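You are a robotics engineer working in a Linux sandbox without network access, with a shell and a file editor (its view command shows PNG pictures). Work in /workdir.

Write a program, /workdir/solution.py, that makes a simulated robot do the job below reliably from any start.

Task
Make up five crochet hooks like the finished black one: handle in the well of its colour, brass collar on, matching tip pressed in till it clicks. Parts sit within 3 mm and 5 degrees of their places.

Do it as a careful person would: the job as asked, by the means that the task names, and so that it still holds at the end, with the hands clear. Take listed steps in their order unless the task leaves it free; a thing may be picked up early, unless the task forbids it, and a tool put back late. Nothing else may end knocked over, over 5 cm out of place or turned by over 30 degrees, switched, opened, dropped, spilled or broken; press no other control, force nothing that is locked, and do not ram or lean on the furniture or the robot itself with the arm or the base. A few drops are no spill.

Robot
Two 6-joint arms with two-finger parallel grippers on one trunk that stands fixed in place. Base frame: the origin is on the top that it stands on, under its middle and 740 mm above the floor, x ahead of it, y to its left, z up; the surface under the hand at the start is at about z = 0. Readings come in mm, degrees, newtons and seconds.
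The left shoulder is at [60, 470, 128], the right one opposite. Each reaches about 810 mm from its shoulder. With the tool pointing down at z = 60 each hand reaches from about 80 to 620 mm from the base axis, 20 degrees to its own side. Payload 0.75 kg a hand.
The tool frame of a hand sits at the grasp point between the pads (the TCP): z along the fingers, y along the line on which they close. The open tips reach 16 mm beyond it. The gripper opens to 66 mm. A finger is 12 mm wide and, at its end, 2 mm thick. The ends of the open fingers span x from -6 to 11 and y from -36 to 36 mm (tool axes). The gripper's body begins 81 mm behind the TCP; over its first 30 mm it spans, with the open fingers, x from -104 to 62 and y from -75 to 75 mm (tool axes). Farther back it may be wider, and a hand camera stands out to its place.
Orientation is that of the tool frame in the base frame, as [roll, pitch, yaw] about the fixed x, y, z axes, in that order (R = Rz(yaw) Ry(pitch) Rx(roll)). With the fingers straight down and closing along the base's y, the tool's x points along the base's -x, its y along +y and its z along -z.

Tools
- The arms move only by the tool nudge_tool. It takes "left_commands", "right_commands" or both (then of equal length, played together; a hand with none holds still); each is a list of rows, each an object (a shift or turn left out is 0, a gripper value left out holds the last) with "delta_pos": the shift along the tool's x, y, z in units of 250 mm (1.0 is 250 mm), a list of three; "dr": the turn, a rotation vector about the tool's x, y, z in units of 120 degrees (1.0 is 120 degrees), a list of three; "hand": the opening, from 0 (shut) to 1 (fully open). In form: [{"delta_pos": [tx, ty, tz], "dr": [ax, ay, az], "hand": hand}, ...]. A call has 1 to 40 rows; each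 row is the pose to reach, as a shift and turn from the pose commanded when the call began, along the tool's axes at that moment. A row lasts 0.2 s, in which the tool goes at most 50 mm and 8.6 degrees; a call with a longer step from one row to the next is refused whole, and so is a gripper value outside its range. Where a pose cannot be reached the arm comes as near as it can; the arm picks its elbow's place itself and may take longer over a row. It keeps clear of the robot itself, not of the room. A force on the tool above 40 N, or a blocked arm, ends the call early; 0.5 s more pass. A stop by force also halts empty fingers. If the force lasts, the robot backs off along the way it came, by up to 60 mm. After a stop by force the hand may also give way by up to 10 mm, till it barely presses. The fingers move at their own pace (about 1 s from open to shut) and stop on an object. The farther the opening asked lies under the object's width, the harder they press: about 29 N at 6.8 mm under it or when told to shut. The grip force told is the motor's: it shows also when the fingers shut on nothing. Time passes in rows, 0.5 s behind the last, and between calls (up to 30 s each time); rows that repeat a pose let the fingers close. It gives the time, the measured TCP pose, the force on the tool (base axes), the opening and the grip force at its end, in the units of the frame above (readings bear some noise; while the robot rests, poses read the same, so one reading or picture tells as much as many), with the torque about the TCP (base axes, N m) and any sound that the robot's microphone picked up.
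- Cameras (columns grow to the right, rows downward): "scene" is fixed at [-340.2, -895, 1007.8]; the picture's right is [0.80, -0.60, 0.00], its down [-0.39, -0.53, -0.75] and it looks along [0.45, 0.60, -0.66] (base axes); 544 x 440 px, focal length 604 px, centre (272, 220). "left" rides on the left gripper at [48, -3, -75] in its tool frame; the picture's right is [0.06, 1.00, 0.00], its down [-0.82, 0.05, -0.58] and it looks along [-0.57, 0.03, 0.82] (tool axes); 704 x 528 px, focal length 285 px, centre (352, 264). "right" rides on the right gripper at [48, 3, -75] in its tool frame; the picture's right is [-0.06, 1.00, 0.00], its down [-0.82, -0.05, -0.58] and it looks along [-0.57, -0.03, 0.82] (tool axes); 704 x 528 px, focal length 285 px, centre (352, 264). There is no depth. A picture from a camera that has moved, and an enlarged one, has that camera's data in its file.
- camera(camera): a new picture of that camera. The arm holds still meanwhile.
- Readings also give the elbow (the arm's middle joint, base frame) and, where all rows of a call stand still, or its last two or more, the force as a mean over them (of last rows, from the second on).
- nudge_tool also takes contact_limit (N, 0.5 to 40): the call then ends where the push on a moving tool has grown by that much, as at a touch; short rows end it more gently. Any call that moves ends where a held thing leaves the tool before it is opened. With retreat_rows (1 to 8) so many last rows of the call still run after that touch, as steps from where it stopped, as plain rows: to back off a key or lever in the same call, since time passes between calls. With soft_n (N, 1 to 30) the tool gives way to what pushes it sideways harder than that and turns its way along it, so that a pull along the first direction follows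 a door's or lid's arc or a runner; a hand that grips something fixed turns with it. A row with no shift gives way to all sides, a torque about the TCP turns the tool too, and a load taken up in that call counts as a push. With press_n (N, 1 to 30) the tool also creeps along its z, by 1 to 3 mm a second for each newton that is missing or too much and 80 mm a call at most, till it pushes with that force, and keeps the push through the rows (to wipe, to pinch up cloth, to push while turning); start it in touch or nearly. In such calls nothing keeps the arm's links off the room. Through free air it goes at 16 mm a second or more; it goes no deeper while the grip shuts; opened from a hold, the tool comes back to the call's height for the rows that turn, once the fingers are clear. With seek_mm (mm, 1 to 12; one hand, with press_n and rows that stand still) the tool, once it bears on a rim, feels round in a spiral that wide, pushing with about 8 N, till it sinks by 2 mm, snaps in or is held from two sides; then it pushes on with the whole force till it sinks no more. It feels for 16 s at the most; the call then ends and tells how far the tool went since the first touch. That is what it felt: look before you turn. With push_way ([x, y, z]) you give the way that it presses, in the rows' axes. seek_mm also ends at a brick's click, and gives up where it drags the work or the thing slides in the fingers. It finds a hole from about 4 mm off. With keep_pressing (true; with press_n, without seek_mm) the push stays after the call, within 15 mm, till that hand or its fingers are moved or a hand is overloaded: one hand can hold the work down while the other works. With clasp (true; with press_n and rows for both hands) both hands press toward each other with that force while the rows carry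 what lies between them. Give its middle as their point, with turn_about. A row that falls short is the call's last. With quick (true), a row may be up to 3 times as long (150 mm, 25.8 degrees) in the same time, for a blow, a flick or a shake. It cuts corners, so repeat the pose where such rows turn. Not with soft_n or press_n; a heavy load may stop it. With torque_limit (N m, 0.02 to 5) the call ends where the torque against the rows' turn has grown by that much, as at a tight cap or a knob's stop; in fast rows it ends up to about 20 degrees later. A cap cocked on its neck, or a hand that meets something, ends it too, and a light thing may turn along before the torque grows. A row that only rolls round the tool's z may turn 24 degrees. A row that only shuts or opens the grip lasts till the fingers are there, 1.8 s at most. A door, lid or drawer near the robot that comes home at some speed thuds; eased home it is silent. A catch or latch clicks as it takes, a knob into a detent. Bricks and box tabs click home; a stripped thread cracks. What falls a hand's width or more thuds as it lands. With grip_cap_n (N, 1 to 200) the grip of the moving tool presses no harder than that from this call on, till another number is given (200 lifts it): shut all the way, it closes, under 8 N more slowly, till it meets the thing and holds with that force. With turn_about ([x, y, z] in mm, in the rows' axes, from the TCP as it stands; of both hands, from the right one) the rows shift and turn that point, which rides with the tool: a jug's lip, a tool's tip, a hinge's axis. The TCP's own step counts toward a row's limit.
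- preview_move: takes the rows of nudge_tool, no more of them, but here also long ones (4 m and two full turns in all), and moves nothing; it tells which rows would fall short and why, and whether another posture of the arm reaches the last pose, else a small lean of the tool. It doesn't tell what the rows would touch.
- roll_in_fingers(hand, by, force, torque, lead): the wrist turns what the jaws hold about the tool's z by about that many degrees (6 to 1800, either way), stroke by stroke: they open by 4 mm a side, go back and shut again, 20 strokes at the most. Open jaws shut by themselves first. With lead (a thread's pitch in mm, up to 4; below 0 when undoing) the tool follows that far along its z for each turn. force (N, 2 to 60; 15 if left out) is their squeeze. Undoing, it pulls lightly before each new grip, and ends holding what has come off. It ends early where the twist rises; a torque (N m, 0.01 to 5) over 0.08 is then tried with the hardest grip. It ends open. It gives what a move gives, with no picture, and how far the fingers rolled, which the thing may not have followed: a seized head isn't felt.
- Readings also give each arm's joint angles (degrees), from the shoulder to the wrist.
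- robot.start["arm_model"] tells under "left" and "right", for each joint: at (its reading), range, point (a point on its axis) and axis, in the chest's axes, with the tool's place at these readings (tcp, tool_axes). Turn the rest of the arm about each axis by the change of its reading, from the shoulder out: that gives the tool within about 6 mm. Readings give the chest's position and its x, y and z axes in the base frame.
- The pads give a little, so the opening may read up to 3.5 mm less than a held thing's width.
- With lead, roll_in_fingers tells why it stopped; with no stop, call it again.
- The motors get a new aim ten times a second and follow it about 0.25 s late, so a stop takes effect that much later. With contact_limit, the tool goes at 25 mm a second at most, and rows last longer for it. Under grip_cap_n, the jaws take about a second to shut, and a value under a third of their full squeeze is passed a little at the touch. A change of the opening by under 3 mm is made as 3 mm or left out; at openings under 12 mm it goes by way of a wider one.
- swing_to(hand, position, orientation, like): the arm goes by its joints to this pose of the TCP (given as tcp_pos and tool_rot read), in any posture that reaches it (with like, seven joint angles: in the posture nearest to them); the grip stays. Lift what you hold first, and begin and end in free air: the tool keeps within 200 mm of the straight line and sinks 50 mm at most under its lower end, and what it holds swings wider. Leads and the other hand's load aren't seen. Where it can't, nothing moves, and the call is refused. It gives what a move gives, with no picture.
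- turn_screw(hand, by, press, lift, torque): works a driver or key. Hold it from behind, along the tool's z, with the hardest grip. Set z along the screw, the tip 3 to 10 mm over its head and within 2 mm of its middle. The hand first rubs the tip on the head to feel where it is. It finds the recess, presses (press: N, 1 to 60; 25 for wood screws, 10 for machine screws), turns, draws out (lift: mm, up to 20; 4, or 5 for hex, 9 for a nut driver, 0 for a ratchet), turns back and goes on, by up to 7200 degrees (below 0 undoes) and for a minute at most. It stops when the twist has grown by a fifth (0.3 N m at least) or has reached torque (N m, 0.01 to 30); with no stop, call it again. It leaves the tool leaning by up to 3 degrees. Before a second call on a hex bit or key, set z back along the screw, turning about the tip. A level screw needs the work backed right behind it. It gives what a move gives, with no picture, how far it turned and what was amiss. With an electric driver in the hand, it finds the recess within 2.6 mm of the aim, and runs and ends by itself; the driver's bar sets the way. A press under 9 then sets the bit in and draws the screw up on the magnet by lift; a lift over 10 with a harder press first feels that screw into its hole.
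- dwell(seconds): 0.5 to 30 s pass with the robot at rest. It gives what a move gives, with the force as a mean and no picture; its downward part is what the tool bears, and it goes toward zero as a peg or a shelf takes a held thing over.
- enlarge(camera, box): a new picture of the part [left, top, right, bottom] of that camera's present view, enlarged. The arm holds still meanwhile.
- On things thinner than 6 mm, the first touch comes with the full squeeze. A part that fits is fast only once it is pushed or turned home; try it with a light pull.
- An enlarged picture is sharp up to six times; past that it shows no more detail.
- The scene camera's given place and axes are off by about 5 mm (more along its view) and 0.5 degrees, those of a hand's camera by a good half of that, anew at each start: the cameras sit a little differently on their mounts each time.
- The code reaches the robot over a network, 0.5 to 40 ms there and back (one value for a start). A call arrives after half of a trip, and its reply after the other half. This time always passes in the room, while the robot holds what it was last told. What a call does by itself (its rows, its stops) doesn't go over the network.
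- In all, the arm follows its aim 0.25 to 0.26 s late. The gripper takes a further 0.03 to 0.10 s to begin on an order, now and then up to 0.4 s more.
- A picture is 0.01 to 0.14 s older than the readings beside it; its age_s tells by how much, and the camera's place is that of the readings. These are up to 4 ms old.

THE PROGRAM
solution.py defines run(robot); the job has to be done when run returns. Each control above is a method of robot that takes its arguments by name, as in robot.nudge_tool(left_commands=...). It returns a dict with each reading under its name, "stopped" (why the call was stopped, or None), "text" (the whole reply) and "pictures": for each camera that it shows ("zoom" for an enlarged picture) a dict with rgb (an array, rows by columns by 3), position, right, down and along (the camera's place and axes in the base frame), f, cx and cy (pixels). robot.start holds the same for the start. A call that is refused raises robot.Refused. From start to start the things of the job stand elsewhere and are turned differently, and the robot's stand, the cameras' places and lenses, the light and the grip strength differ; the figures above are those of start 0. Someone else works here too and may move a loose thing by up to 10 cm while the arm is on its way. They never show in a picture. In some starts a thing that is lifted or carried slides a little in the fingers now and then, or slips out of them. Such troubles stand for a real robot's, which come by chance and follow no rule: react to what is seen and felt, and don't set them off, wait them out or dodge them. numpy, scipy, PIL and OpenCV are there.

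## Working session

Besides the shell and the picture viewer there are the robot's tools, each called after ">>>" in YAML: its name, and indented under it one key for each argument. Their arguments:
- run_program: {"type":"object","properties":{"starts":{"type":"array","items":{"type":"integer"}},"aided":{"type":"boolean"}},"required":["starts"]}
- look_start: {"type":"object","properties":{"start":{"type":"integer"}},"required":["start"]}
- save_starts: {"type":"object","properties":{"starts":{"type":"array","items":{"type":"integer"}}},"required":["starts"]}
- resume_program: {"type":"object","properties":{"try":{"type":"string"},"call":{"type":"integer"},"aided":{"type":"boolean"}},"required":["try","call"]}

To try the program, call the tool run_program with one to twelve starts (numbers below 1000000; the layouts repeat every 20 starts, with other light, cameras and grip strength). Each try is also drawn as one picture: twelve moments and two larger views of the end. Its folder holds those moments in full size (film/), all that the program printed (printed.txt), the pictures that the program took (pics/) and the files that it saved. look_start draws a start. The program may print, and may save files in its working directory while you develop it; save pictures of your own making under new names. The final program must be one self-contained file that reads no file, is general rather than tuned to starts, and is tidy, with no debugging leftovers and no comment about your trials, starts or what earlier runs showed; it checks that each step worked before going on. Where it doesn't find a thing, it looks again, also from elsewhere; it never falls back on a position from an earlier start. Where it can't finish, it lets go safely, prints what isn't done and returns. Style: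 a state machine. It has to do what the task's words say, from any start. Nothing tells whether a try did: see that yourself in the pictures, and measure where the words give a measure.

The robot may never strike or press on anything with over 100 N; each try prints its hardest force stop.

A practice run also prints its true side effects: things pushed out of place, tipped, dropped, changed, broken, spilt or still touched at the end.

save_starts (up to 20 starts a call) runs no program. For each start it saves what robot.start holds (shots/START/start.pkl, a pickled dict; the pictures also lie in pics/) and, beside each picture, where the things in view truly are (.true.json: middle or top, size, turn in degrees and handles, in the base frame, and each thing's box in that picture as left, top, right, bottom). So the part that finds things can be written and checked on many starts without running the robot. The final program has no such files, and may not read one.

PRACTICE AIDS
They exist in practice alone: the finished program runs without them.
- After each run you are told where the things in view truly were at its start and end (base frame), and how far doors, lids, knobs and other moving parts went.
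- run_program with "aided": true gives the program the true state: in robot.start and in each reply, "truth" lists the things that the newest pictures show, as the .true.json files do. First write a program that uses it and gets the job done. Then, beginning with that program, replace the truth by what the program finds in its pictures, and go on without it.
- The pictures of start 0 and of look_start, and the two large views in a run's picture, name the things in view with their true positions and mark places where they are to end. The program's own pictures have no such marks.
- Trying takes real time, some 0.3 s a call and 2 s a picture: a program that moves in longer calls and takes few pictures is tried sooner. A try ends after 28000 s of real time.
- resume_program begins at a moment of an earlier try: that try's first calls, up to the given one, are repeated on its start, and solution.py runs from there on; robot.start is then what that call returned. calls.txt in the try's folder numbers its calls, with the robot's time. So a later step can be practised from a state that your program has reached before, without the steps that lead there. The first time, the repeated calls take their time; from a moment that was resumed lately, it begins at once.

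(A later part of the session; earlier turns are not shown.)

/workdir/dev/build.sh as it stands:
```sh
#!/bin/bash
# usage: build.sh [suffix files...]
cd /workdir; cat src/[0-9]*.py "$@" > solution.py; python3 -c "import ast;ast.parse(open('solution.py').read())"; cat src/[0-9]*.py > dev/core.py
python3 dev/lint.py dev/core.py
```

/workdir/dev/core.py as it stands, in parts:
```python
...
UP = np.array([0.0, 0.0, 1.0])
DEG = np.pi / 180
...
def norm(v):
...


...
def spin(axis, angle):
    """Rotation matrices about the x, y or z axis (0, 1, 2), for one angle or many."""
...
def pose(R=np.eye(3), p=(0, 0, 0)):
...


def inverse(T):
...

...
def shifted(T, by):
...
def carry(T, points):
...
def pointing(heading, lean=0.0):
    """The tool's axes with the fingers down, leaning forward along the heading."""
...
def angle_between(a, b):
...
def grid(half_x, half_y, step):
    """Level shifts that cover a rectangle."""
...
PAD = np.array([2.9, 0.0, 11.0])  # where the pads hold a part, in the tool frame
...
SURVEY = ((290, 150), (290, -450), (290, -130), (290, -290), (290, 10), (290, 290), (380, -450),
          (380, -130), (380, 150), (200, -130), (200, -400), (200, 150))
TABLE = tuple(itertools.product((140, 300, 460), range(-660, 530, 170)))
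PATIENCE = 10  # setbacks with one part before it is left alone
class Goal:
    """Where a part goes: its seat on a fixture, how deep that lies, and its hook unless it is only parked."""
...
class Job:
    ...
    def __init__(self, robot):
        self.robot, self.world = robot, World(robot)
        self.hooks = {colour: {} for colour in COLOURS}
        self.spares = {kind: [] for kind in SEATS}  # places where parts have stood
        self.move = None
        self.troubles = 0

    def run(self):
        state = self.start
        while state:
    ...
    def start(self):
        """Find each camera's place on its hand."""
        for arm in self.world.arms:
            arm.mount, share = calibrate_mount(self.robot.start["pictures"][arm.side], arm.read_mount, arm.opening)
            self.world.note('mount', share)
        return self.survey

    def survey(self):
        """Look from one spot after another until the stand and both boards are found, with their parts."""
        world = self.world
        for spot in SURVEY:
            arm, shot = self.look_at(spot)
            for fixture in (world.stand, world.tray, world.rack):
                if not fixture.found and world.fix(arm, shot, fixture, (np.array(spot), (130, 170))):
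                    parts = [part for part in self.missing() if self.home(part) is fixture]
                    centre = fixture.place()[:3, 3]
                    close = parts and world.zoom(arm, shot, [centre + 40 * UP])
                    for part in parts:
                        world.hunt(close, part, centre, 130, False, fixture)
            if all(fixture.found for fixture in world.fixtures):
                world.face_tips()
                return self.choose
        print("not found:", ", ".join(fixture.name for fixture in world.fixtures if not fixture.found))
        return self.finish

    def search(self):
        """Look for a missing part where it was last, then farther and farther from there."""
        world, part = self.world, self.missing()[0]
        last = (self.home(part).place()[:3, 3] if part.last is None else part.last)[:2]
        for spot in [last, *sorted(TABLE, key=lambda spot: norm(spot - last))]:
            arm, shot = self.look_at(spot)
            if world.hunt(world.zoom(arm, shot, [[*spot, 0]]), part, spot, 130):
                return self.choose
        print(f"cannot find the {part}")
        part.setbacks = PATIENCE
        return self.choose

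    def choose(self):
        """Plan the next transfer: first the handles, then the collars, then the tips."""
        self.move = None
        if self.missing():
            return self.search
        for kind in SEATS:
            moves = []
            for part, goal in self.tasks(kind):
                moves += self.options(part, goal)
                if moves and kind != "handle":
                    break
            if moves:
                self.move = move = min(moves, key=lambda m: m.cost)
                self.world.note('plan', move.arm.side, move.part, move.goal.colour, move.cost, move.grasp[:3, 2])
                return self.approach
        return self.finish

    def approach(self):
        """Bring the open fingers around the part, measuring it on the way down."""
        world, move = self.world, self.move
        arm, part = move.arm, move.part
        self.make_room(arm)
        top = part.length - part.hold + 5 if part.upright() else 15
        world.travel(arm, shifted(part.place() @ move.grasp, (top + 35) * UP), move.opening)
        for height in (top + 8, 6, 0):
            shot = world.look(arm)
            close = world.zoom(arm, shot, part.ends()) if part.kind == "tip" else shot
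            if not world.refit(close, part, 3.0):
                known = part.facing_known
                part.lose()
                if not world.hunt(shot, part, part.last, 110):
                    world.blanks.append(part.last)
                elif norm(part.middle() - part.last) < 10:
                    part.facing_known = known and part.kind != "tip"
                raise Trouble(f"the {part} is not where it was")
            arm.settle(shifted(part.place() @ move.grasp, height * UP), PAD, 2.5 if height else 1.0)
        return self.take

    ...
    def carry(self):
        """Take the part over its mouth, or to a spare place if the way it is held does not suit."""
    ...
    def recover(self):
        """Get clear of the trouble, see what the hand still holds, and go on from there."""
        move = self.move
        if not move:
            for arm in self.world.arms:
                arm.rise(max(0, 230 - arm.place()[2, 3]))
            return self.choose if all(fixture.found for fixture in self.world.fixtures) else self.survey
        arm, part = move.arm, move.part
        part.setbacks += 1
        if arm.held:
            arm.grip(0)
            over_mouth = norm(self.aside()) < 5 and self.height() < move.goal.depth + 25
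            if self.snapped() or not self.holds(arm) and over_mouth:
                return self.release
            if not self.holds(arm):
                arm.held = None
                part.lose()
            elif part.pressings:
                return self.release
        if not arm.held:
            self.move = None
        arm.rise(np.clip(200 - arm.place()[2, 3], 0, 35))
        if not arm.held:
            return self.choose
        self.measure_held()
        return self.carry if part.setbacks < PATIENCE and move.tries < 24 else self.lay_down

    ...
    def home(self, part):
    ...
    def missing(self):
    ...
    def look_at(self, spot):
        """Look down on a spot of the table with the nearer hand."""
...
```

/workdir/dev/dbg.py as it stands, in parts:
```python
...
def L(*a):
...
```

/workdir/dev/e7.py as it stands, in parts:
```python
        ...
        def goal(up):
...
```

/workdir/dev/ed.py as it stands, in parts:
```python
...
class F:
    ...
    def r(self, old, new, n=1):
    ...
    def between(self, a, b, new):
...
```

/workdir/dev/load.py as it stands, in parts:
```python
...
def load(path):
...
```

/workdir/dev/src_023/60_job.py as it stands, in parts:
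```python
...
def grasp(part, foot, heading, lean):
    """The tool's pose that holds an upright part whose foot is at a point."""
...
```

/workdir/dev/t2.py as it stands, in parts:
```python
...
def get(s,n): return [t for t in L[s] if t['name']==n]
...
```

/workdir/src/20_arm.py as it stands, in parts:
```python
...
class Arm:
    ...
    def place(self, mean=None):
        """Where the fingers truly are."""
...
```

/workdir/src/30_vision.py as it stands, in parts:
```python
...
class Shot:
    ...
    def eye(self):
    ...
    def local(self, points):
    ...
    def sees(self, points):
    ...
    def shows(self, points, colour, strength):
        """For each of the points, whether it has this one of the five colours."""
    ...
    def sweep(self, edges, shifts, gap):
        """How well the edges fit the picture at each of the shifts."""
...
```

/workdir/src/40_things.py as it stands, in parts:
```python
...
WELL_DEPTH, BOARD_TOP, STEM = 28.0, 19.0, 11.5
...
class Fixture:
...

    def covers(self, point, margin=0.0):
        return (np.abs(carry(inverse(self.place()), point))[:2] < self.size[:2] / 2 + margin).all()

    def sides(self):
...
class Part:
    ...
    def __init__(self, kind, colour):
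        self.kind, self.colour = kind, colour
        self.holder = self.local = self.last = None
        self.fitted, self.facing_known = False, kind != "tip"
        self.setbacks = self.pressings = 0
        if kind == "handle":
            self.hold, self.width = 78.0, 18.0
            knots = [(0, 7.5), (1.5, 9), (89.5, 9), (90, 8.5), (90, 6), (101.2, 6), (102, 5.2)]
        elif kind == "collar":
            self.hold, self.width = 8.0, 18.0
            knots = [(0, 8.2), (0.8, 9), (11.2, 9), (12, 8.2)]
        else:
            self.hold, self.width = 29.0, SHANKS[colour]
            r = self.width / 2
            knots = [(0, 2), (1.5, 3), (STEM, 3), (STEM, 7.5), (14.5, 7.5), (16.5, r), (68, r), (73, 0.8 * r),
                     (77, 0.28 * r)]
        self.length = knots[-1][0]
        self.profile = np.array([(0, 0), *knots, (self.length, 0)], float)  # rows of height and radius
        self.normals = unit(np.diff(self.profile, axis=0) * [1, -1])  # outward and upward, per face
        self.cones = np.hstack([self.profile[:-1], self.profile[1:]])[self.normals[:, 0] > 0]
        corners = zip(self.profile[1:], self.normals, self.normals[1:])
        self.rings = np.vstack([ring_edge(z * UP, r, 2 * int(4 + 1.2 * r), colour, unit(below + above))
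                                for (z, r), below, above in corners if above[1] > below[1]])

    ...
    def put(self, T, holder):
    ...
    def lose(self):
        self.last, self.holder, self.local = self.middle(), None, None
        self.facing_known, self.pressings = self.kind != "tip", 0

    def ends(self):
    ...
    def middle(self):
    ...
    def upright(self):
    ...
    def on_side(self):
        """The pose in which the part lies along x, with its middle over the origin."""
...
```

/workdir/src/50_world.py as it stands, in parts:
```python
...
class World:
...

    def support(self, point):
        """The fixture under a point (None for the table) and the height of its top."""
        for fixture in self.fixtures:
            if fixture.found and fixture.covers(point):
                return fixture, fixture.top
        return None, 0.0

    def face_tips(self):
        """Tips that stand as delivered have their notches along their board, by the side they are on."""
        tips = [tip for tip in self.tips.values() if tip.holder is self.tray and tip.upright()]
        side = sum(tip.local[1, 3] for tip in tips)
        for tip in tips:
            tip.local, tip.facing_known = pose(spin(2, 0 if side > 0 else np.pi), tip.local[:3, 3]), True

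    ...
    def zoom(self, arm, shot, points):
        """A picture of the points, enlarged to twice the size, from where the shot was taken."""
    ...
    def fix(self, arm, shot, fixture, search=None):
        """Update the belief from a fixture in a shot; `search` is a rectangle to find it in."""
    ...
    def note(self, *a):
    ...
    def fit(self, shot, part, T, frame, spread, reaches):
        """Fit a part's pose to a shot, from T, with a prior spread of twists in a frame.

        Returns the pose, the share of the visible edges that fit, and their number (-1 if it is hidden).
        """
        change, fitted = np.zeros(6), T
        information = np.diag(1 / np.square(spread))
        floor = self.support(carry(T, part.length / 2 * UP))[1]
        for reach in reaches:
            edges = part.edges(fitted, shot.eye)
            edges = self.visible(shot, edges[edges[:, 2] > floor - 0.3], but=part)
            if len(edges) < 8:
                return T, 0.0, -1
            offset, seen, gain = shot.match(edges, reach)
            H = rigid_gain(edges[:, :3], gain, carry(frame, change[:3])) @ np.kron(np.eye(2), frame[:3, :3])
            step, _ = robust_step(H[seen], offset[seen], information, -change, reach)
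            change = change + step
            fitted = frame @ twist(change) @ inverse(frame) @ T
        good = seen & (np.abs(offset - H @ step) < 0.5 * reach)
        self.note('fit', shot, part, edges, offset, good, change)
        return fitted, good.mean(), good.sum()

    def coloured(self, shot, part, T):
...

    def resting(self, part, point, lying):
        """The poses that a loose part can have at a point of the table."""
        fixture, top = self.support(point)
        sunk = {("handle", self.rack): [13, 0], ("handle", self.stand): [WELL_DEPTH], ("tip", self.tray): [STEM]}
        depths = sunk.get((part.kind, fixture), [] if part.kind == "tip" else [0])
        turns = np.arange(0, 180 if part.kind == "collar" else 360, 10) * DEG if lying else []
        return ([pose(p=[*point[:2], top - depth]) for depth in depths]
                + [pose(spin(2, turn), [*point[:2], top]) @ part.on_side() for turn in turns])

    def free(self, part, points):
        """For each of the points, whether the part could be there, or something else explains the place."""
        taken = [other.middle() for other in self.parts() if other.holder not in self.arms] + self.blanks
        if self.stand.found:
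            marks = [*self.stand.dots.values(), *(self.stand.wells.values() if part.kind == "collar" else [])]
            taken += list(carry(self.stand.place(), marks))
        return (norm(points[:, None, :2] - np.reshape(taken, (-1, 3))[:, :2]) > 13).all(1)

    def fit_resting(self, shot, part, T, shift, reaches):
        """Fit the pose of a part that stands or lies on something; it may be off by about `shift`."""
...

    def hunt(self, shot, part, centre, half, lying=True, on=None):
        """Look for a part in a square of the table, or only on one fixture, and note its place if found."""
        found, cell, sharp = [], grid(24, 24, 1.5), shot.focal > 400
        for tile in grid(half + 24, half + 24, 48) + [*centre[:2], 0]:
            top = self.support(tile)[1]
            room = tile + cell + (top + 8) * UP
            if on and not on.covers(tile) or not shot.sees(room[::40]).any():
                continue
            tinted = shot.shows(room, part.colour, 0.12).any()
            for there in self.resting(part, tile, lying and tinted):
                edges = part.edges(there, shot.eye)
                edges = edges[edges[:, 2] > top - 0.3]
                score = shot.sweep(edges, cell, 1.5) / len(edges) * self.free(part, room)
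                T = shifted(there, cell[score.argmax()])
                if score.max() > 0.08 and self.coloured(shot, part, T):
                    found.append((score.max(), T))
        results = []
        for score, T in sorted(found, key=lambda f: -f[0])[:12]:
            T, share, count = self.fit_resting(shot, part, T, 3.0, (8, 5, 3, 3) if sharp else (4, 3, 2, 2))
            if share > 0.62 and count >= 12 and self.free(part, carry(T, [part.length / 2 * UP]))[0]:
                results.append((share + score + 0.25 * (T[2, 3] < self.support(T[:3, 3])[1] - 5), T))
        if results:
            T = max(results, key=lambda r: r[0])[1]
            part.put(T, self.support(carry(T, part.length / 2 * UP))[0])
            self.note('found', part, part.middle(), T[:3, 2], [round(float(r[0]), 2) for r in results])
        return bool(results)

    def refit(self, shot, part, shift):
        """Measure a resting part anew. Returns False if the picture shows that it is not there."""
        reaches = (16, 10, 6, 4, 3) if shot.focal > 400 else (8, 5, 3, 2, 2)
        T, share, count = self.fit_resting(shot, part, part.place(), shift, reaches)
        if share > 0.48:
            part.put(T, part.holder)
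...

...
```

```bash
cd /workdir/dev; python3 - <<'E'
from ed import *
with F('40') as f:
    f.r("""    def covers(self, point, margin=0.0):
        return (np.abs(carry(inverse(self.place()), point))[:2] < self.size[:2] / 2 + margin).all()
""","""    def covers(self, points):
        return (np.abs(carry(inverse(self.place()), points))[..., :2] < self.size[:2] / 2).all(-1)
""")
    f.r("self.setbacks = self.pressings = 0","self.setbacks = self.pressings = self.searches = 0")
    f.r("""        self.facing_known, self.pressings = self.kind != "tip", 0
""","""        self.facing_known, self.pressings, self.searches = self.kind != "tip", 0, 0
""")
with F('50') as f:
    f.between("    def support(self","    def face_tips",'''    def floor(self, points):
        """The height of what is under the points: a fixture or the table."""
        return sum(fixture.top * fixture.covers(points) for fixture in self.fixtures if fixture.found)

''')
    f.r("floor = self.support(carry(T, part.length / 2 * UP))[1]","floor = self.floor(carry(T, part.length / 2 * UP))")
    f.between("    def resting","    def free",'''    def resting(self, part, fixture, lying):
        """The poses that a loose part can have on a fixture or on the table (None), over the origin."""
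        top = fixture.top if fixture else 0.0
        sunk = {("handle", self.rack): [13, 0], ("handle", self.stand): [WELL_DEPTH], ("tip", self.tray): [STEM]}
        depths = sunk.get((part.kind, fixture), [] if part.kind == "tip" else [0])
        turns = np.arange(0, 180 if part.kind == "collar" else 360, 10) * DEG if lying else []
        return ([pose(p=(top - depth) * UP) for depth in depths]
                + [pose(spin(2, turn), top * UP) @ part.on_side() for turn in turns])

''')
    f.between("    def hunt","    def refit(",'''    def hunt(self, shot, part, centre, half, on=None):
        """Look for a part in a square, standing or lying anywhere, or only standing on one fixture.

        Notes its place and returns True if it is found.
        """
        found, cell = [], grid(24, 24, 1.5)
        for tile, fixture in itertools.product(grid(half + 24, half + 24, 48) + [*centre[:2], 0],
                                               [on] if on else [None, *self.fixtures]):
            top = fixture.top if fixture else 0.0
            points = tile + cell + (top + 8) * UP
            room = fixture.covers(points) if fixture else self.floor(points) == 0
            if not room.any() or not shot.sees(points[::40]).any():
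                continue
            room &= self.free(part, points)
            for there in self.resting(part, fixture, not on and shot.shows(points, part.colour, 0.12).any()):
                edges = part.edges(shifted(there, tile), shot.eye)
                edges = edges[edges[:, 2] > top - 0.3]
                score = shot.sweep(edges, cell, 1.5) / len(edges) * room
                T = shifted(there, tile + cell[score.argmax()])
                if score.max() > 0.08 and self.coloured(shot, part, T):
                    found.append((score.max(), T, fixture))
        results = []
        for score, T, fixture in sorted(found, key=lambda f: -f[0])[:12]:
            T, share, count = self.fit_resting(shot, part, T, 3.0, (8, 5, 3, 3) if shot.focal > 400 else (4, 3, 2, 2))
            if share > 0.62 and count >= 12 and self.free(part, carry(T, [part.length / 2 * UP]))[0]:
                results.append((share + score + 0.25 * (T[2, 3] < self.floor(T[:3, 3]) - 5), T, fixture))
        if results:
            part.put(*max(results, key=lambda r: r[0])[1:])
            self.note('found', part, part.middle(), part.place()[:3, 2], [round(float(r[0]), 2) for r in results])
        return bool(results)

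''')
with F('60') as f:
    f.r("""        self.move = None
        self.troubles = 0
""","""        self.spots = iter(SURVEY)
        self.move = None
        self.troubles = 0
""")
    f.between("    def survey(self):","    def choose",'''    def survey(self):
        """Look from the next spot for the stand and the two boards, and for the parts on a board."""
        world, spot = self.world, next(self.spots, None)
        if spot is None:
            print("not found:", ", ".join(fixture.name for fixture in world.fixtures if not fixture.found))
            return self.finish
        arm, shot = self.look_at(spot)
        for fixture in (world.stand, world.tray, world.rack):
            if fixture.found or not world.fix(arm, shot, fixture, (np.array(spot), (130, 170))):
                continue
            if fixture is not world.stand:
                centre = fixture.place()[:3, 3]
                close = world.zoom(arm, shot, [centre + 40 * UP])
                for part in self.missing():
                    if self.home(part) is fixture:
                        world.hunt(close, part, centre, 130, fixture)
            if fixture is world.tray:
                world.face_tips()
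        return self.choose

    def search(self):
        """Look for a missing part where it was last, or else at the next nearest spot of the table."""
        world, part = self.world, self.missing()[0]
        last = (self.home(part).place()[:3, 3] if part.last is None else part.last)[:2]
        spots = [last, *sorted(TABLE, key=lambda spot: norm(spot - last))]
        part.searches += 1
        if part.searches > len(spots):
            print(f"cannot find the {part}")
            part.setbacks = PATIENCE
        else:
            spot = spots[part.searches - 1]
            arm, shot = self.look_at(spot)
            world.hunt(world.zoom(arm, shot, [[*spot, 0]]), part, spot, 130)
        return self.choose

''')
    f.r("""        self.move = None
        if self.missing():
""","""        self.move = None
        if not all(fixture.found for fixture in self.world.fixtures):
            return self.survey
        if self.missing():
""")
    f.r("""            return self.choose if all(fixture.found for fixture in self.world.fixtures) else self.survey
""","""            return self.choose
""")
    f.r("""                known = part.facing_known
""","")
    f.r("""                elif norm(part.middle() - part.last) < 10:
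                    part.facing_known = known and part.kind != "tip"
""","")
    f.r("        return self.survey\n\n    def survey","        return self.choose\n\n    def survey")
with F('50') as f:
    f.r("if tip.holder is self.tray and tip.upright()]","if tip.holder is self.tray]")
E
./build.sh dev/dbg.py; cat t2.py
```

```text
import sys,pickle,time; sys.path.insert(0,'/workdir/dev')
from core import *
np.set_printoptions(suppress=True,precision=1,linewidth=200)
L=pickle.load(open('/workdir/dev/lay.pkl','rb'))
def get(s,n): return [t for t in L[s] if t['name']==n]
def rel(s,n,c,yaw): return carry(inverse(pose(spin(2,yaw),[*c,0])),np.mean([t['centre'] for t in get(s,n)],0))
RA=rel(1,'hook handle',(281.97,175.12),-98*DEG); TR=rel(1,'brass collar',(281.17,-413.62),-85*DEG)
class Fake:
    class Refused(Exception): pass
    def __init__(s,start): s.start=start
def make(s,seed=None):
    j=Job(Fake(pickle.load(open(f'/workdir/shots/{s}/start.pkl','rb')))); w=j.world
    if seed is not None:
        rng=np.random.default_rng(seed)
        for a in w.arms: w.belief.mean[a.offsets]=rng.normal(0,.02,6)
    st=get(s,'hook stand')[0]; w.belief.mean[w.stand.slots]=[*st['centre'][:2],st['yaw']*DEG]
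    for f,n,r in ((w.rack,'hook handle',RA),(w.tray,'brass collar',TR)):
        ts=get(s,n); yaw=ts[0]['yaw']*DEG; c=np.mean([t['centre'] for t in ts],0)-spin(2,yaw)@r
        w.belief.mean[f.slots]=[*c[:2],yaw]
    for f in w.fixtures: f.found=True
    for ps,n,f,z in ((w.handles.values(),'hook handle',w.rack,6),(w.collars,'brass collar',w.tray,19),(w.tips.values(),'hook tip',w.tray,7.5)):
        for p,t in zip(ps,get(s,n)): p.put(pose(p=[*t['centre'][:2],z]),f)
    return j
if __name__=='__main__':
  for s in map(int,sys.argv[1:]):
    j=make(s,s); w=j.world; out=[]; t=time.time()
    while True:
        try:
            if j.choose()!=j.approach: break
        except Trouble as e: out.append('FAIL '+str(e)); break
        m=j.move; p=m.part
        out.append('%s%s%s%s:%d/%.0f'%(m.arm.side[0].upper(),p.kind[0],p.colour[0] if p.kind!='collar' else '','' if m.goal.colour else '*',round(m.lean/DEG),m.cost))
        if p.kind=='handle': w.holes.append(p.local[:3,3].copy())
        p.put(pose(p=m.goal.point()),m.goal.fixture)
        if m.goal.colour: j.hooks[m.goal.colour][p.kind],p.fitted=p,True
        else: w.holes=[h for h in w.holes if norm(h-m.goal.seat)>5]
    print(s,' '.join(out),'%.0fs'%(time.time()-t),flush=True)
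```

```bash
cd /workdir/dev; python3 - <<'E'
from ed import *
with F('/workdir/dev/t2.py') as f:
    f.r("    return j\n","    w.face_tips()\n    return j\n")
    f.r("round(m.lean/DEG)","round(angle_between(m.grasp[:3,2],-UP)/DEG)")
    f.r("        if p.kind=='handle': w.holes.append(p.local[:3,3].copy())\n","        if all(norm(x.seat-p.local[:3,3])>15 for x in j.spares[p.kind]): j.spares[p.kind].append(Goal(p.holder,p.local[:3,3],19-p.local[2,3]))\n")
    f.r("        else: w.holes=[h for h in w.holes if norm(h-m.goal.seat)>5]\n","")
    f.r("    print(s,","    print(s,sum(map(len,j.hooks.values())),")
E
(OMP_NUM_THREADS=1 python3 t2.py 0 1 2 3 4 5 6 7 8 9 > /tmp/o1 &  OMP_NUM_THREADS=1 python3 t2.py 10 11 12 13 14 15 16 17 18 19 > /tmp/o2; wait; cat /tmp/o1 /tmp/o2)
```

```text
Traceback (most recent call last):
  File "/workdir/dev/t2.py", line 30, in <module>
    if j.choose()!=j.approach: break
       ~~~~~~~~^^
  File "/workdir/dev/core.py", line 1234, in choose
    moves += self.options(part, goal)
             ~~~~~~~~~~~~^^^^^^^^^^^^
  File "/workdir/dev/core.py", line 1467, in options
    moves = [move for arm in arms for move in self.plan(arm, part, part.place(), goal)]
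                                              ~~~~~~~~~^^^^^^^^^^^^^^^^^^^^^^^^^^^^^^^
  File "/workdir/dev/core.py", line 1484, in plan
    ends = [np.eye(4)] + [pose(spin(0, np.pi), part.length * UP)] * (part.kind == "collar" and T[2, 2] < 0.8)
                         ~~~~~~~~~~~~~~~~~~~~~~~~~~~~~~~~~~~~~~~~~^~~~~~~~~~~~~~~~~~~~~~~~~~~~~~~~~~~~~~~~~~~
TypeError: can't multiply sequence by non-int of type 'numpy.bool'
Traceback (most recent call last):
  File "/workdir/dev/t2.py", line 30, in <module>
    if j.choose()!=j.approach: break
       ~~~~~~~~^^
  File "/workdir/dev/core.py", line 1234, in choose
    moves += self.options(part, goal)
             ~~~~~~~~~~~~^^^^^^^^^^^^
  File "/workdir/dev/core.py", line 1467, in options
    moves = [move for arm in arms for move in self.plan(arm, part, part.place(), goal)]
                                              ~~~~~~~~~^^^^^^^^^^^^^^^^^^^^^^^^^^^^^^^
  File "/workdir/dev/core.py", line 1484, in plan
    ends = [np.eye(4)] + [pose(spin(0, np.pi), part.length * UP)] * (part.kind == "collar" and T[2, 2] < 0.8)
                         ~~~~~~~~~~~~~~~~~~~~~~~~~~~~~~~~~~~~~~~~~^~~~~~~~~~~~~~~~~~~~~~~~~~~~~~~~~~~~~~~~~~~
TypeError: can't multiply sequence by non-int of type 'numpy.bool'
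```

```bash
cd /workdir/dev; python3 - <<'E'
from ed import *
with F('60') as f:
    f.r("""        ends = [np.eye(4)] + [pose(spin(0, np.pi), part.length * UP)] * (part.kind == "collar" and T[2, 2] < 0.8)
""","""        ends = [np.eye(4), FLIP] if part.kind == "collar" else [np.eye(4)]
""")
    f.r("""TURNS = np.arange""","""FLIP = pose(spin(0, np.pi), 12 * UP)  # a collar is the same from either end
TURNS = np.arange""")
    f.r("""        local = inverse(arm.place()) @ part.place()
""","""        local = inverse(arm.place()) @ part.place()
        local = local @ FLIP if local[2, 2] > 0 else local
""")
E
./build.sh dev/dbg.py; (OMP_NUM_THREADS=1 python3 t2.py 0 1 2 3 4 5 6 7 8 9 > /tmp/o1 &  OMP_NUM_THREADS=1 python3 t2.py 10 11 12 13 14 15 16 17 18 19 > /tmp/o2; wait; cat /tmp/o1 /tmp/o2)
```

```text
0 15 Lhy:0/0 Lhr:0/0 Lhg:0/1 Lhb:12/1 Lhp:22/3 Rc:12/3 Rc:12/1 Rc:12/1 Rc:12/1 Rc:12/1 Rtp:22/3 Rtb:12/2 Rtg:12/2 Rty:12/2 Rtr:12/2 26s
1 15 Rhg:30/5 Lhp:36/8 Lhb:30/8 Lhr:36/9 Lhy:36/9 Rc:12/2 Rc:0/0 Rc:0/0 Rc:0/0 Rc:0/0 Rtp:12/2 Rtb:0/1 Rtg:0/1 Rty:0/0 Rtr:0/0 78s
2 15 Rhg:30/8 Lhb:30/9 Lhp:36/13 Lhy*:0/14 Rhy:30/8 Lhr*:0/14 Rhr:36/8 Rc:0/2 Rc:0/0 Rc:0/0 Rc:0/0 Rc:0/0 Rtp:0/1 Rtb:0/1 Rtg:0/2 Rty:0/1 Rtr:0/1 69s
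3 15 Rhg:30/7 Lhr*:0/13 Rhr:30/7 Lhb*:0/13 Rhb:30/7 Lhy*:0/14 Rhy:30/8 Lhp*:0/15 Rhp:30/9 Rc:0/1 Rc:0/0 Rc:0/0 Rc:0/0 Rc:0/0 Rtp:0/1 Rtb:0/1 Rtg:0/1 Rty:0/1 Rtr:0/0 97s
4 0  0s
5 15 Rhg:22/2 Rhb:22/4 Rhp:30/7 Lhy*:0/8 Rhy:12/2 Lhr*:0/9 Rhr:12/2 Rc:0/1 Rc:0/0 Rc:0/0 Rc:0/0 Rc:0/0 Rtp:0/1 Rtb:0/1 Rtg:0/1 Rty:0/1 Rtr:0/1 38s
6 15 Rhg:12/1 Rhp:22/4 Rhb:22/6 Rhy:30/7 Lhr*:12/8 Rhr:12/1 Rc:0/1 Rc:0/0 Rc:0/0 Rc:0/0 Rc:0/0 Rtp:0/1 Rtb:0/1 Rtg:0/1 Rty:0/1 Rtr:0/0 32s
7 15 Rhg:22/3 Lhb:30/5 Lhr*:0/9 Rhr:22/3 Rhp:30/9 Lhy*:0/10 Rhy:22/4 Rc:0/1 Rc:0/0 Rc:0/0 Rc:0/0 Rc:12/1 Rtp:0/1 Rtb:0/1 Rtg:0/1 Rty:0/1 Rtr:0/2 60s
8 15 Rhg:30/6 Lhr*:0/12 Rhr:30/6 Rhb:36/12 Lhy*:0/13 Rhy:30/7 Lhp*:0/14 Rhp:30/8 Rc:0/1 Rc:0/0 Rc:0/0 Rc:0/0 Rc:0/0 Rtp:0/1 Rtb:0/1 Rtg:0/1 Rty:0/1 Rtr:0/1 70s
9 15 Rhg:22/4 Lhr:30/6 Rhb:36/8 Lhy:36/9 Rhp:36/11 Rc:0/1 Rc:0/0 Rc:0/0 Rc:0/0 Rc:12/1 Rtp:0/0 Rtb:0/0 Rtg:0/1 Rty:0/0 Rtr:12/2 51s
10 15 Rhg:12/1 Rhb:22/2 Rhp:22/3 Rhr:30/5 Rhy:30/6 Rc:0/1 Rc:0/0 Rc:0/0 Rc:0/0 Rc:0/0 Rtp:0/1 Rtb:0/1 Rtg:0/1 Rty:0/1 Rtr:0/1 31s
11 15 Rhg:30/6 Lhb:30/8 Lhr*:0/11 Rhr:30/5 Lhy*:0/12 Rhy:30/6 Lhp*:0/13 Rhp:30/7 Rc:0/2 Rc:0/0 Rc:0/0 Rc:12/1 Rc:12/1 Rtp:0/2 Rtb:0/2 Rtg:0/2 Rty:0/3 Rtr:12/3 113s
12 15 Lhr:12/2 Lhy:22/4 Rhg:30/5 Rhb:36/11 Rhp:36/13 Rc:0/1 Rc:0/0 Rc:0/0 Rc:12/1 Rc:12/3 Rtp:0/0 Rtb:0/0 Rtg:0/0 Rty:12/2 Rtr:22/5 51s
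13 15 Lhr:22/3 Lhg:30/7 Lhy:22/7 Lhb*:0/14 Rhb:30/8 Lhp*:0/15 Rhp:30/9 Rc:0/1 Rc:0/0 Rc:0/0 Rc:0/1 Rc:12/2 Rtp:0/0 Rtb:0/0 Rtg:0/0 Rty:0/1 Rtr:12/3 70s
14 15 Lhb:22/4 Lhg:30/5 Lhr:30/5 Lhy:30/6 Lhp:22/8 Rc:12/3 Rc:12/1 Rc:0/0 Rc:0/0 Rc:0/0 Rtp:22/4 Rtb:12/2 Rtg:0/1 Rty:0/0 Rtr:0/0 40s
15 15 Lhr:12/1 Lhy:12/2 Lhb:22/3 Lhg:22/3 Lhp:22/5 Rc:12/2 Rc:12/1 Rc:0/0 Rc:0/0 Rc:0/0 Rtp:12/3 Rtb:12/2 Rtg:0/1 Rty:0/0 Rtr:0/-0 19s
16 15 Rhg:30/5 Lhb:30/6 Lhp:30/9 Lhy:36/10 Lhr*:0/11 Rhr:30/5 Rc:0/1 Rc:0/0 Rc:0/1 Rc:12/1 Rc:22/3 Rtp:0/1 Rtb:0/1 Rtg:0/2 Rty:12/3 Rtr:22/5 49s
17 15 Rhg:30/7 Lhb:36/13 Lhr*:0/13 Rhr:36/7 Lhy*:0/14 Rhy:30/8 Lhp*:0/16 Rhp:36/10 Rc:0/1 Rc:0/0 Rc:0/0 Rc:0/0 Rc:12/1 Rtp:0/1 Rtb:0/1 Rtg:0/1 Rty:0/1 Rtr:12/3 69s
18 15 Rhg:22/3 Rhp:36/8 Lhr:36/8 Lhb*:0/10 Rhb:22/4 Lhy*:0/10 Rhy:22/4 Rc:12/2 Rc:0/0 Rc:0/0 Rc:0/0 Rc:0/0 Rtp:0/1 Rtb:0/1 Rtg:0/0 Rty:0/0 Rtr:0/0 62s
19 15 Rhg:22/3 Rhp:30/6 Rhb:36/9 Lhr*:0/9 Rhr:22/3 Lhy*:0/9 Rhy:22/3 Rc:0/1 Rc:0/0 Rc:0/0 Rc:0/0 Rc:12/1 Rtp:0/0 Rtb:0/0 Rtg:0/0 Rty:0/0 Rtr:12/2 43s
```

```bash
cd /workdir/dev; python3 - <<'E'
from ed import *
with F('60') as f:
    f.r("""            grasps = [pose(R, part.hold * UP - R @ PAD) for R in pointing(TURNS, lean * DEG)]
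            takes = np.array([[self.strain(arm, part, T @ end, grasp) for grasp in grasps] for end in ends])
            if takes.min() < np.inf:
                sets = np.array([self.strain(arm, part, goal.place(), grasp) for grasp in grasps])
""","""            takes = np.array([self.strains(arm, part, T @ end, lean) for end in ends])
            if takes.min() < np.inf:
                sets = self.strains(arm, part, goal.place(), lean)
""")
    f.r("ends[end] @ grasps[turn]","ends[end] @ grasps(part, lean)[turn]")
    f.r("""    def strain(self, arm""","""    def strains(self, arm, part, T, lean):
        key = arm.side, part.kind, part.width, T.tobytes(), lean
        if key not in self.known_strains:
            self.known_strains[key] = np.array([self.strain(arm, part, T, grasp) for grasp in grasps(part, lean)])
        return self.known_strains[key]

    def strain(self, arm""")
    f.r("""class Job:
""","""def grasps(part, lean):
    \"\"\"The grasps all round a part in which the fingers lean by so many degrees from its axis.\"\"\"
    return [pose(R, part.hold * UP - R @ PAD) for R in pointing(TURNS, lean * DEG)]


class Job:
""")
    f.r("""        self.move = None
        self.troubles = 0
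""","""        self.move, self.known_strains = None, {}
        self.troubles = 0
""")
    f.r("""        self.move = None
        if not all(""","""        self.move, self.known_strains = None, {}
        if not all(""")
E
./build.sh dev/dbg.py; OMP_NUM_THREADS=1 python3 t2.py 3 11; python3 -c "
import pickle; L=pickle.load(open('lay.pkl','rb')); print([t['name'] for t in L[4]])"
```

```text
3 15 Rhg:30/7 Lhr*:0/13 Rhr:30/7 Lhb*:0/13 Rhb:30/7 Lhy*:0/14 Rhy:30/8 Lhp*:0/15 Rhp:30/9 Rc:0/1 Rc:0/0 Rc:0/0 Rc:0/0 Rc:0/0 Rtp:0/1 Rtb:0/1 Rtg:0/1 Rty:0/1 Rtr:0/0 56s
11 15 Rhg:30/6 Lhb:30/8 Lhr*:0/11 Rhr:30/5 Lhy*:0/12 Rhy:30/6 Lhp*:0/13 Rhp:30/7 Rc:0/2 Rc:0/0 Rc:0/0 Rc:12/1 Rc:12/1 Rtp:0/2 Rtb:0/2 Rtg:0/2 Rty:0/3 Rtr:12/3 53s
['hook stand', 'hook handle', 'brass collar', 'hook handle', 'brass collar', 'hook handle', 'brass collar', 'brass collar', 'hook handle', 'brass collar', 'hook tip', 'hook tip', 'hook tip', 'hook tip', 'hook tip', 'hook tip board']
```

>>> run_program:
  starts: [5]
  aided: true

```text
start 5: the program ran to its end; ended at 956 s after 706 calls; force stops 0; side effects: none; picture: runs/024_start5/film.png
truly, at the start (base frame, mm): hook stand middle [321.0, -259.0, 20.0], turned 151.0 degrees; hook handle middle [376.0, 102.0, 57.0], turned -110.0 degrees; brass collar middle [268.0, -423.0, 25.0], turned -100.0 degrees; hook handle middle [302.0, 161.0, 57.0], turned -110.0 degrees; brass collar middle [260.0, -470.0, 25.0], turned -100.0 degrees; hook handle middle [261.0, 48.0, 57.0], turned -110.0 degrees; brass collar middle [252.0, -517.0, 25.0], turned -100.0 degrees; hook handle middle [356.0, 45.0, 57.0], turned -110.0 degrees; brass collar middle [244.0, -565.0, 25.0], turned -100.0 degrees; hook handle middle [281.0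, 104.0, 57.0], turned -110.0 degrees; brass collar middle [236.0, -612.0, 25.0], turned -100.0 degrees; hook tip middle [316.0, -528.0, 46.0], turned -100.0 degrees; hook tip middle [364.0, -572.0, 46.0], turned -100.0 degrees; hook tip middle [304.0, -597.0, 46.0], turned -100.0 degrees; hook tip middle [328.0, -459.0, 46.0], turned -100.0 degrees; hook tip middle [376.0, -503.0, 46.0], turned -100.0 degrees
truly, at the end (base frame, mm): hook stand middle [321.0, -258.0, 20.0], turned 151.0 degrees; hook handle middle [420.0, -328.0, 62.0], turned -111.0 degrees; brass collar middle [337.0, -280.0, 107.0], turned -68.0 degrees; hook handle middle [378.0, -304.0, 62.0], turned -161.0 degrees; brass collar middle [420.0, -328.0, 107.0], turned -59.0 degrees; hook handle middle [337.0, -281.0, 62.0], turned -120.0 degrees; brass collar middle [378.0, -304.0, 107.0], turned -37.0 degrees; hook handle middle [295.0, -257.0, 62.0], turned -120.0 degrees; brass collar middle [295.0, -257.0, 107.0], turned -29.0 degrees; hook handle middle [253.0, -234.0, 62.0], turned -51.0 degrees; brass collar middle [253.0, -234.0, 107.0], turned -56.0 degrees; hook tip middle [420.0, -328.0, 140.0], turned 151.0 degrees; hook tip middle [378.0, -304.0, 140.0], turned 150.0 degrees; hook tip middle [337.0, -281.0, 140.0], turned 151.0 degrees; hook tip middle [295.0, -257.0, 140.0], turned 151.0 degrees; hook tip middle [253.0, -234.0, 140.0], turned 151.0 degrees
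```

```bash
cd /workdir; cat > dev/sum.py <<'E'
import sys,re,glob
import numpy as np
# one line per start: transfers with entering tries; s = snap, ! = thud; {..} = in-hand change before contact
for d in sorted(glob.glob('/workdir/runs/%s_start*' % sys.argv[1])):
    out=[]; cur=None; st=None
    for l in open(d+'/log.txt'):
        m=re.search(r"STATE (\w+) (?:\('(\w)\w+', '(\w)\w+ (\w)\w+'\)|None) call (\d+)",l)
        if m:
            st=m[1]
            if st=='approach': cur=[m[2]+':'+m[3]+m[4].upper(),0,'']; out.append(cur); held=None
            if st=='search': out.append(['?',1,''])
            if cur and st=='enter': cur[1]+=1
        elif cur and "heard: snap" in l and 's' not in cur[2]: cur[2]+='s'
        elif cur and "heard: thud" in l and '!' not in cur[2]: cur[2]+='!'
        elif 'TROUBLE' in l: out.append(['<'+l.split('TROUBLE')[1].strip()[:70]+'>',1,''])
        elif cur and l.strip().startswith('held'):
            a=[np.array(x.split(),float) for x in re.findall(r'\[(.*?)\]',l)]
            if cur[1]==0 and np.abs(a[0]-(np.array([2.9,0,10.5]) if held is None else held)).max()>(4 if held is None else 2): cur[2]+='{%.0f,%.0f}'%(a[0][0],a[0][2])
            held=a[0]
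        elif cur and l.strip().startswith('notch'):
            v=list(map(float,l.split()[3:]))
            if v[1]<=max(5,1.3*v[2]): cur[2]+='~'
            elif abs(v[0])>5: cur[2]+='{%.0fdeg}'%v[0]
    print(d.split('_')[-1],' '.join(a+('x%d'%b if b!=1 else '')+c for a,b,c in out))
E
python3 dev/sum.py 024; grep notch runs/024_start5/log.txt | head -30
```

```text
start5 ? ? ? ? r:gH r:bH r:pH l:yH r:yH l:rH r:rH r:bC r:bC{4,16} r:bC r:bCx2 r:bC r:pTs r:bTs r:gTs r:yTs r:rTs
   notch purple tip -3.0 15.84 4.99 -47.26
   notch purple tip -3.0 16.87 6.37 -47.26
   notch purple tip -3.0 16.57 6.97 -47.26
   notch blue tip -1.5 16.5 6.44 -46.04
   notch blue tip 0.0 18.5 8.96 -46.04
   notch blue tip 0.0 17.19 8.31 -46.04
   notch green tip -1.5 16.26 6.42 -61.12
   notch green tip 1.5 16.9 8.66 -61.12
   notch green tip 1.5 15.26 7.11 -61.12
   notch yellow tip -1.5 16.99 6.25 -62.05
   notch yellow tip -1.5 14.44 7.01 -62.05
   notch yellow tip -1.5 14.85 7.7 -62.05
   notch red tip -1.5 12.83 7.86 -60.82
   notch red tip 1.5 13.12 7.81 -60.82
   notch red tip 1.5 12.01 7.14 -60.82
```

```bash
cd /workdir; grep -n "found\|STATE s\|STATE ch" runs/024_start5/log.txt | head -34 | cut -c1-150; ls runs/024_start5/v00[012]*; python3 dev/mont.py 2 0.6 $(ls runs/024_start5/v00[01]*.jpg | head -4)
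```

```text
1:   STATE start None call 0
4:   STATE choose None call 0
5:   STATE survey None call 0
21:   found red handle [388.16 107.71  57.  ] [-0. -0.  1.] [1.55, 0.89]
30:   found yellow handle [310.92 163.64  57.  ] [ 0.   -0.01  1.  ] [1.53, 1.05, 1.01, 1.52, 1.52, 1.44, 0.93]
34:   found green handle [275.06  48.99  57.  ] [-0. -0.  1.] [1.36, 0.89]
42:   found blue handle [370.05  50.41  57.  ] [-0. -0.  1.] [1.53, 0.9]
47:   found purple handle [293.16 106.23  57.  ] [-0. -0.  1.] [1.55, 1.08]
48:   STATE choose None call 6
49:   STATE survey None call 6
58:   found red tip [ 309.73 -539.85   46.  ] [-0.01  0.01  1.  ] [1.55]
62:   found yellow tip [ 356.63 -586.67   46.  ] [ 0. -0.  1.] [1.44]
65:   found green tip [ 294.43 -608.2    46.  ] [-0.    0.01  1.  ] [1.55, 1.55]
68:   found blue tip [ 324.89 -471.06   46.  ] [-0.01  0.    1.  ] [1.55, 1.54]
72:   found purple tip [ 371.19 -517.17   45.99] [-0.02  0.    1.  ] [1.55, 1.55]
79:   found brass collar [ 225.18 -619.41   25.  ] [0.   0.01 1.  ] [1.26, 1.16, 0.97, 1.08, 1.1]
84:   found brass collar [ 235.54 -572.28   25.  ] [-0.    0.01  1.  ] [1.16, 0.97, 1.08]
88:   found brass collar [ 266.29 -431.71   25.  ] [-0.01 -0.01  1.  ] [0.97, 1.08]
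91:   found brass collar [ 245.84 -525.2    25.  ] [-0.    0.02  1.  ] [0.97]
93:   STATE choose None call 10
94:   STATE survey None call 10
100:   STATE choose None call 12
101:   STATE survey None call 12
106:   STATE choose None call 14
107:   STATE search None call 14
124:   STATE choose None call 17
125:   STATE search None call 17
142:   STATE choose None call 20
143:   STATE search None call 20
159:   STATE choose None call 23
160:   STATE search None call 23
177:   found brass collar [ 252.8  -476.67   25.  ] [-0.01  0.    1.  ] [1.26, 1.16, 1.11, 1.08, 0.98, 1.0, 1.14, 1.0, 1.06, 1.0, 1.05, 0.97]
178:   STATE choose None call 26
255:   STATE check ('right', 'green handle') call 73
runs/024_start5/v0006.jpg
runs/024_start5/v0010.jpg
runs/024_start5/v0017.jpg
runs/024_start5/v0020.jpg
runs/024_start5/v0023.jpg
runs/024_start5/v0026.jpg
runs/024_start5/v0029.jpg
```

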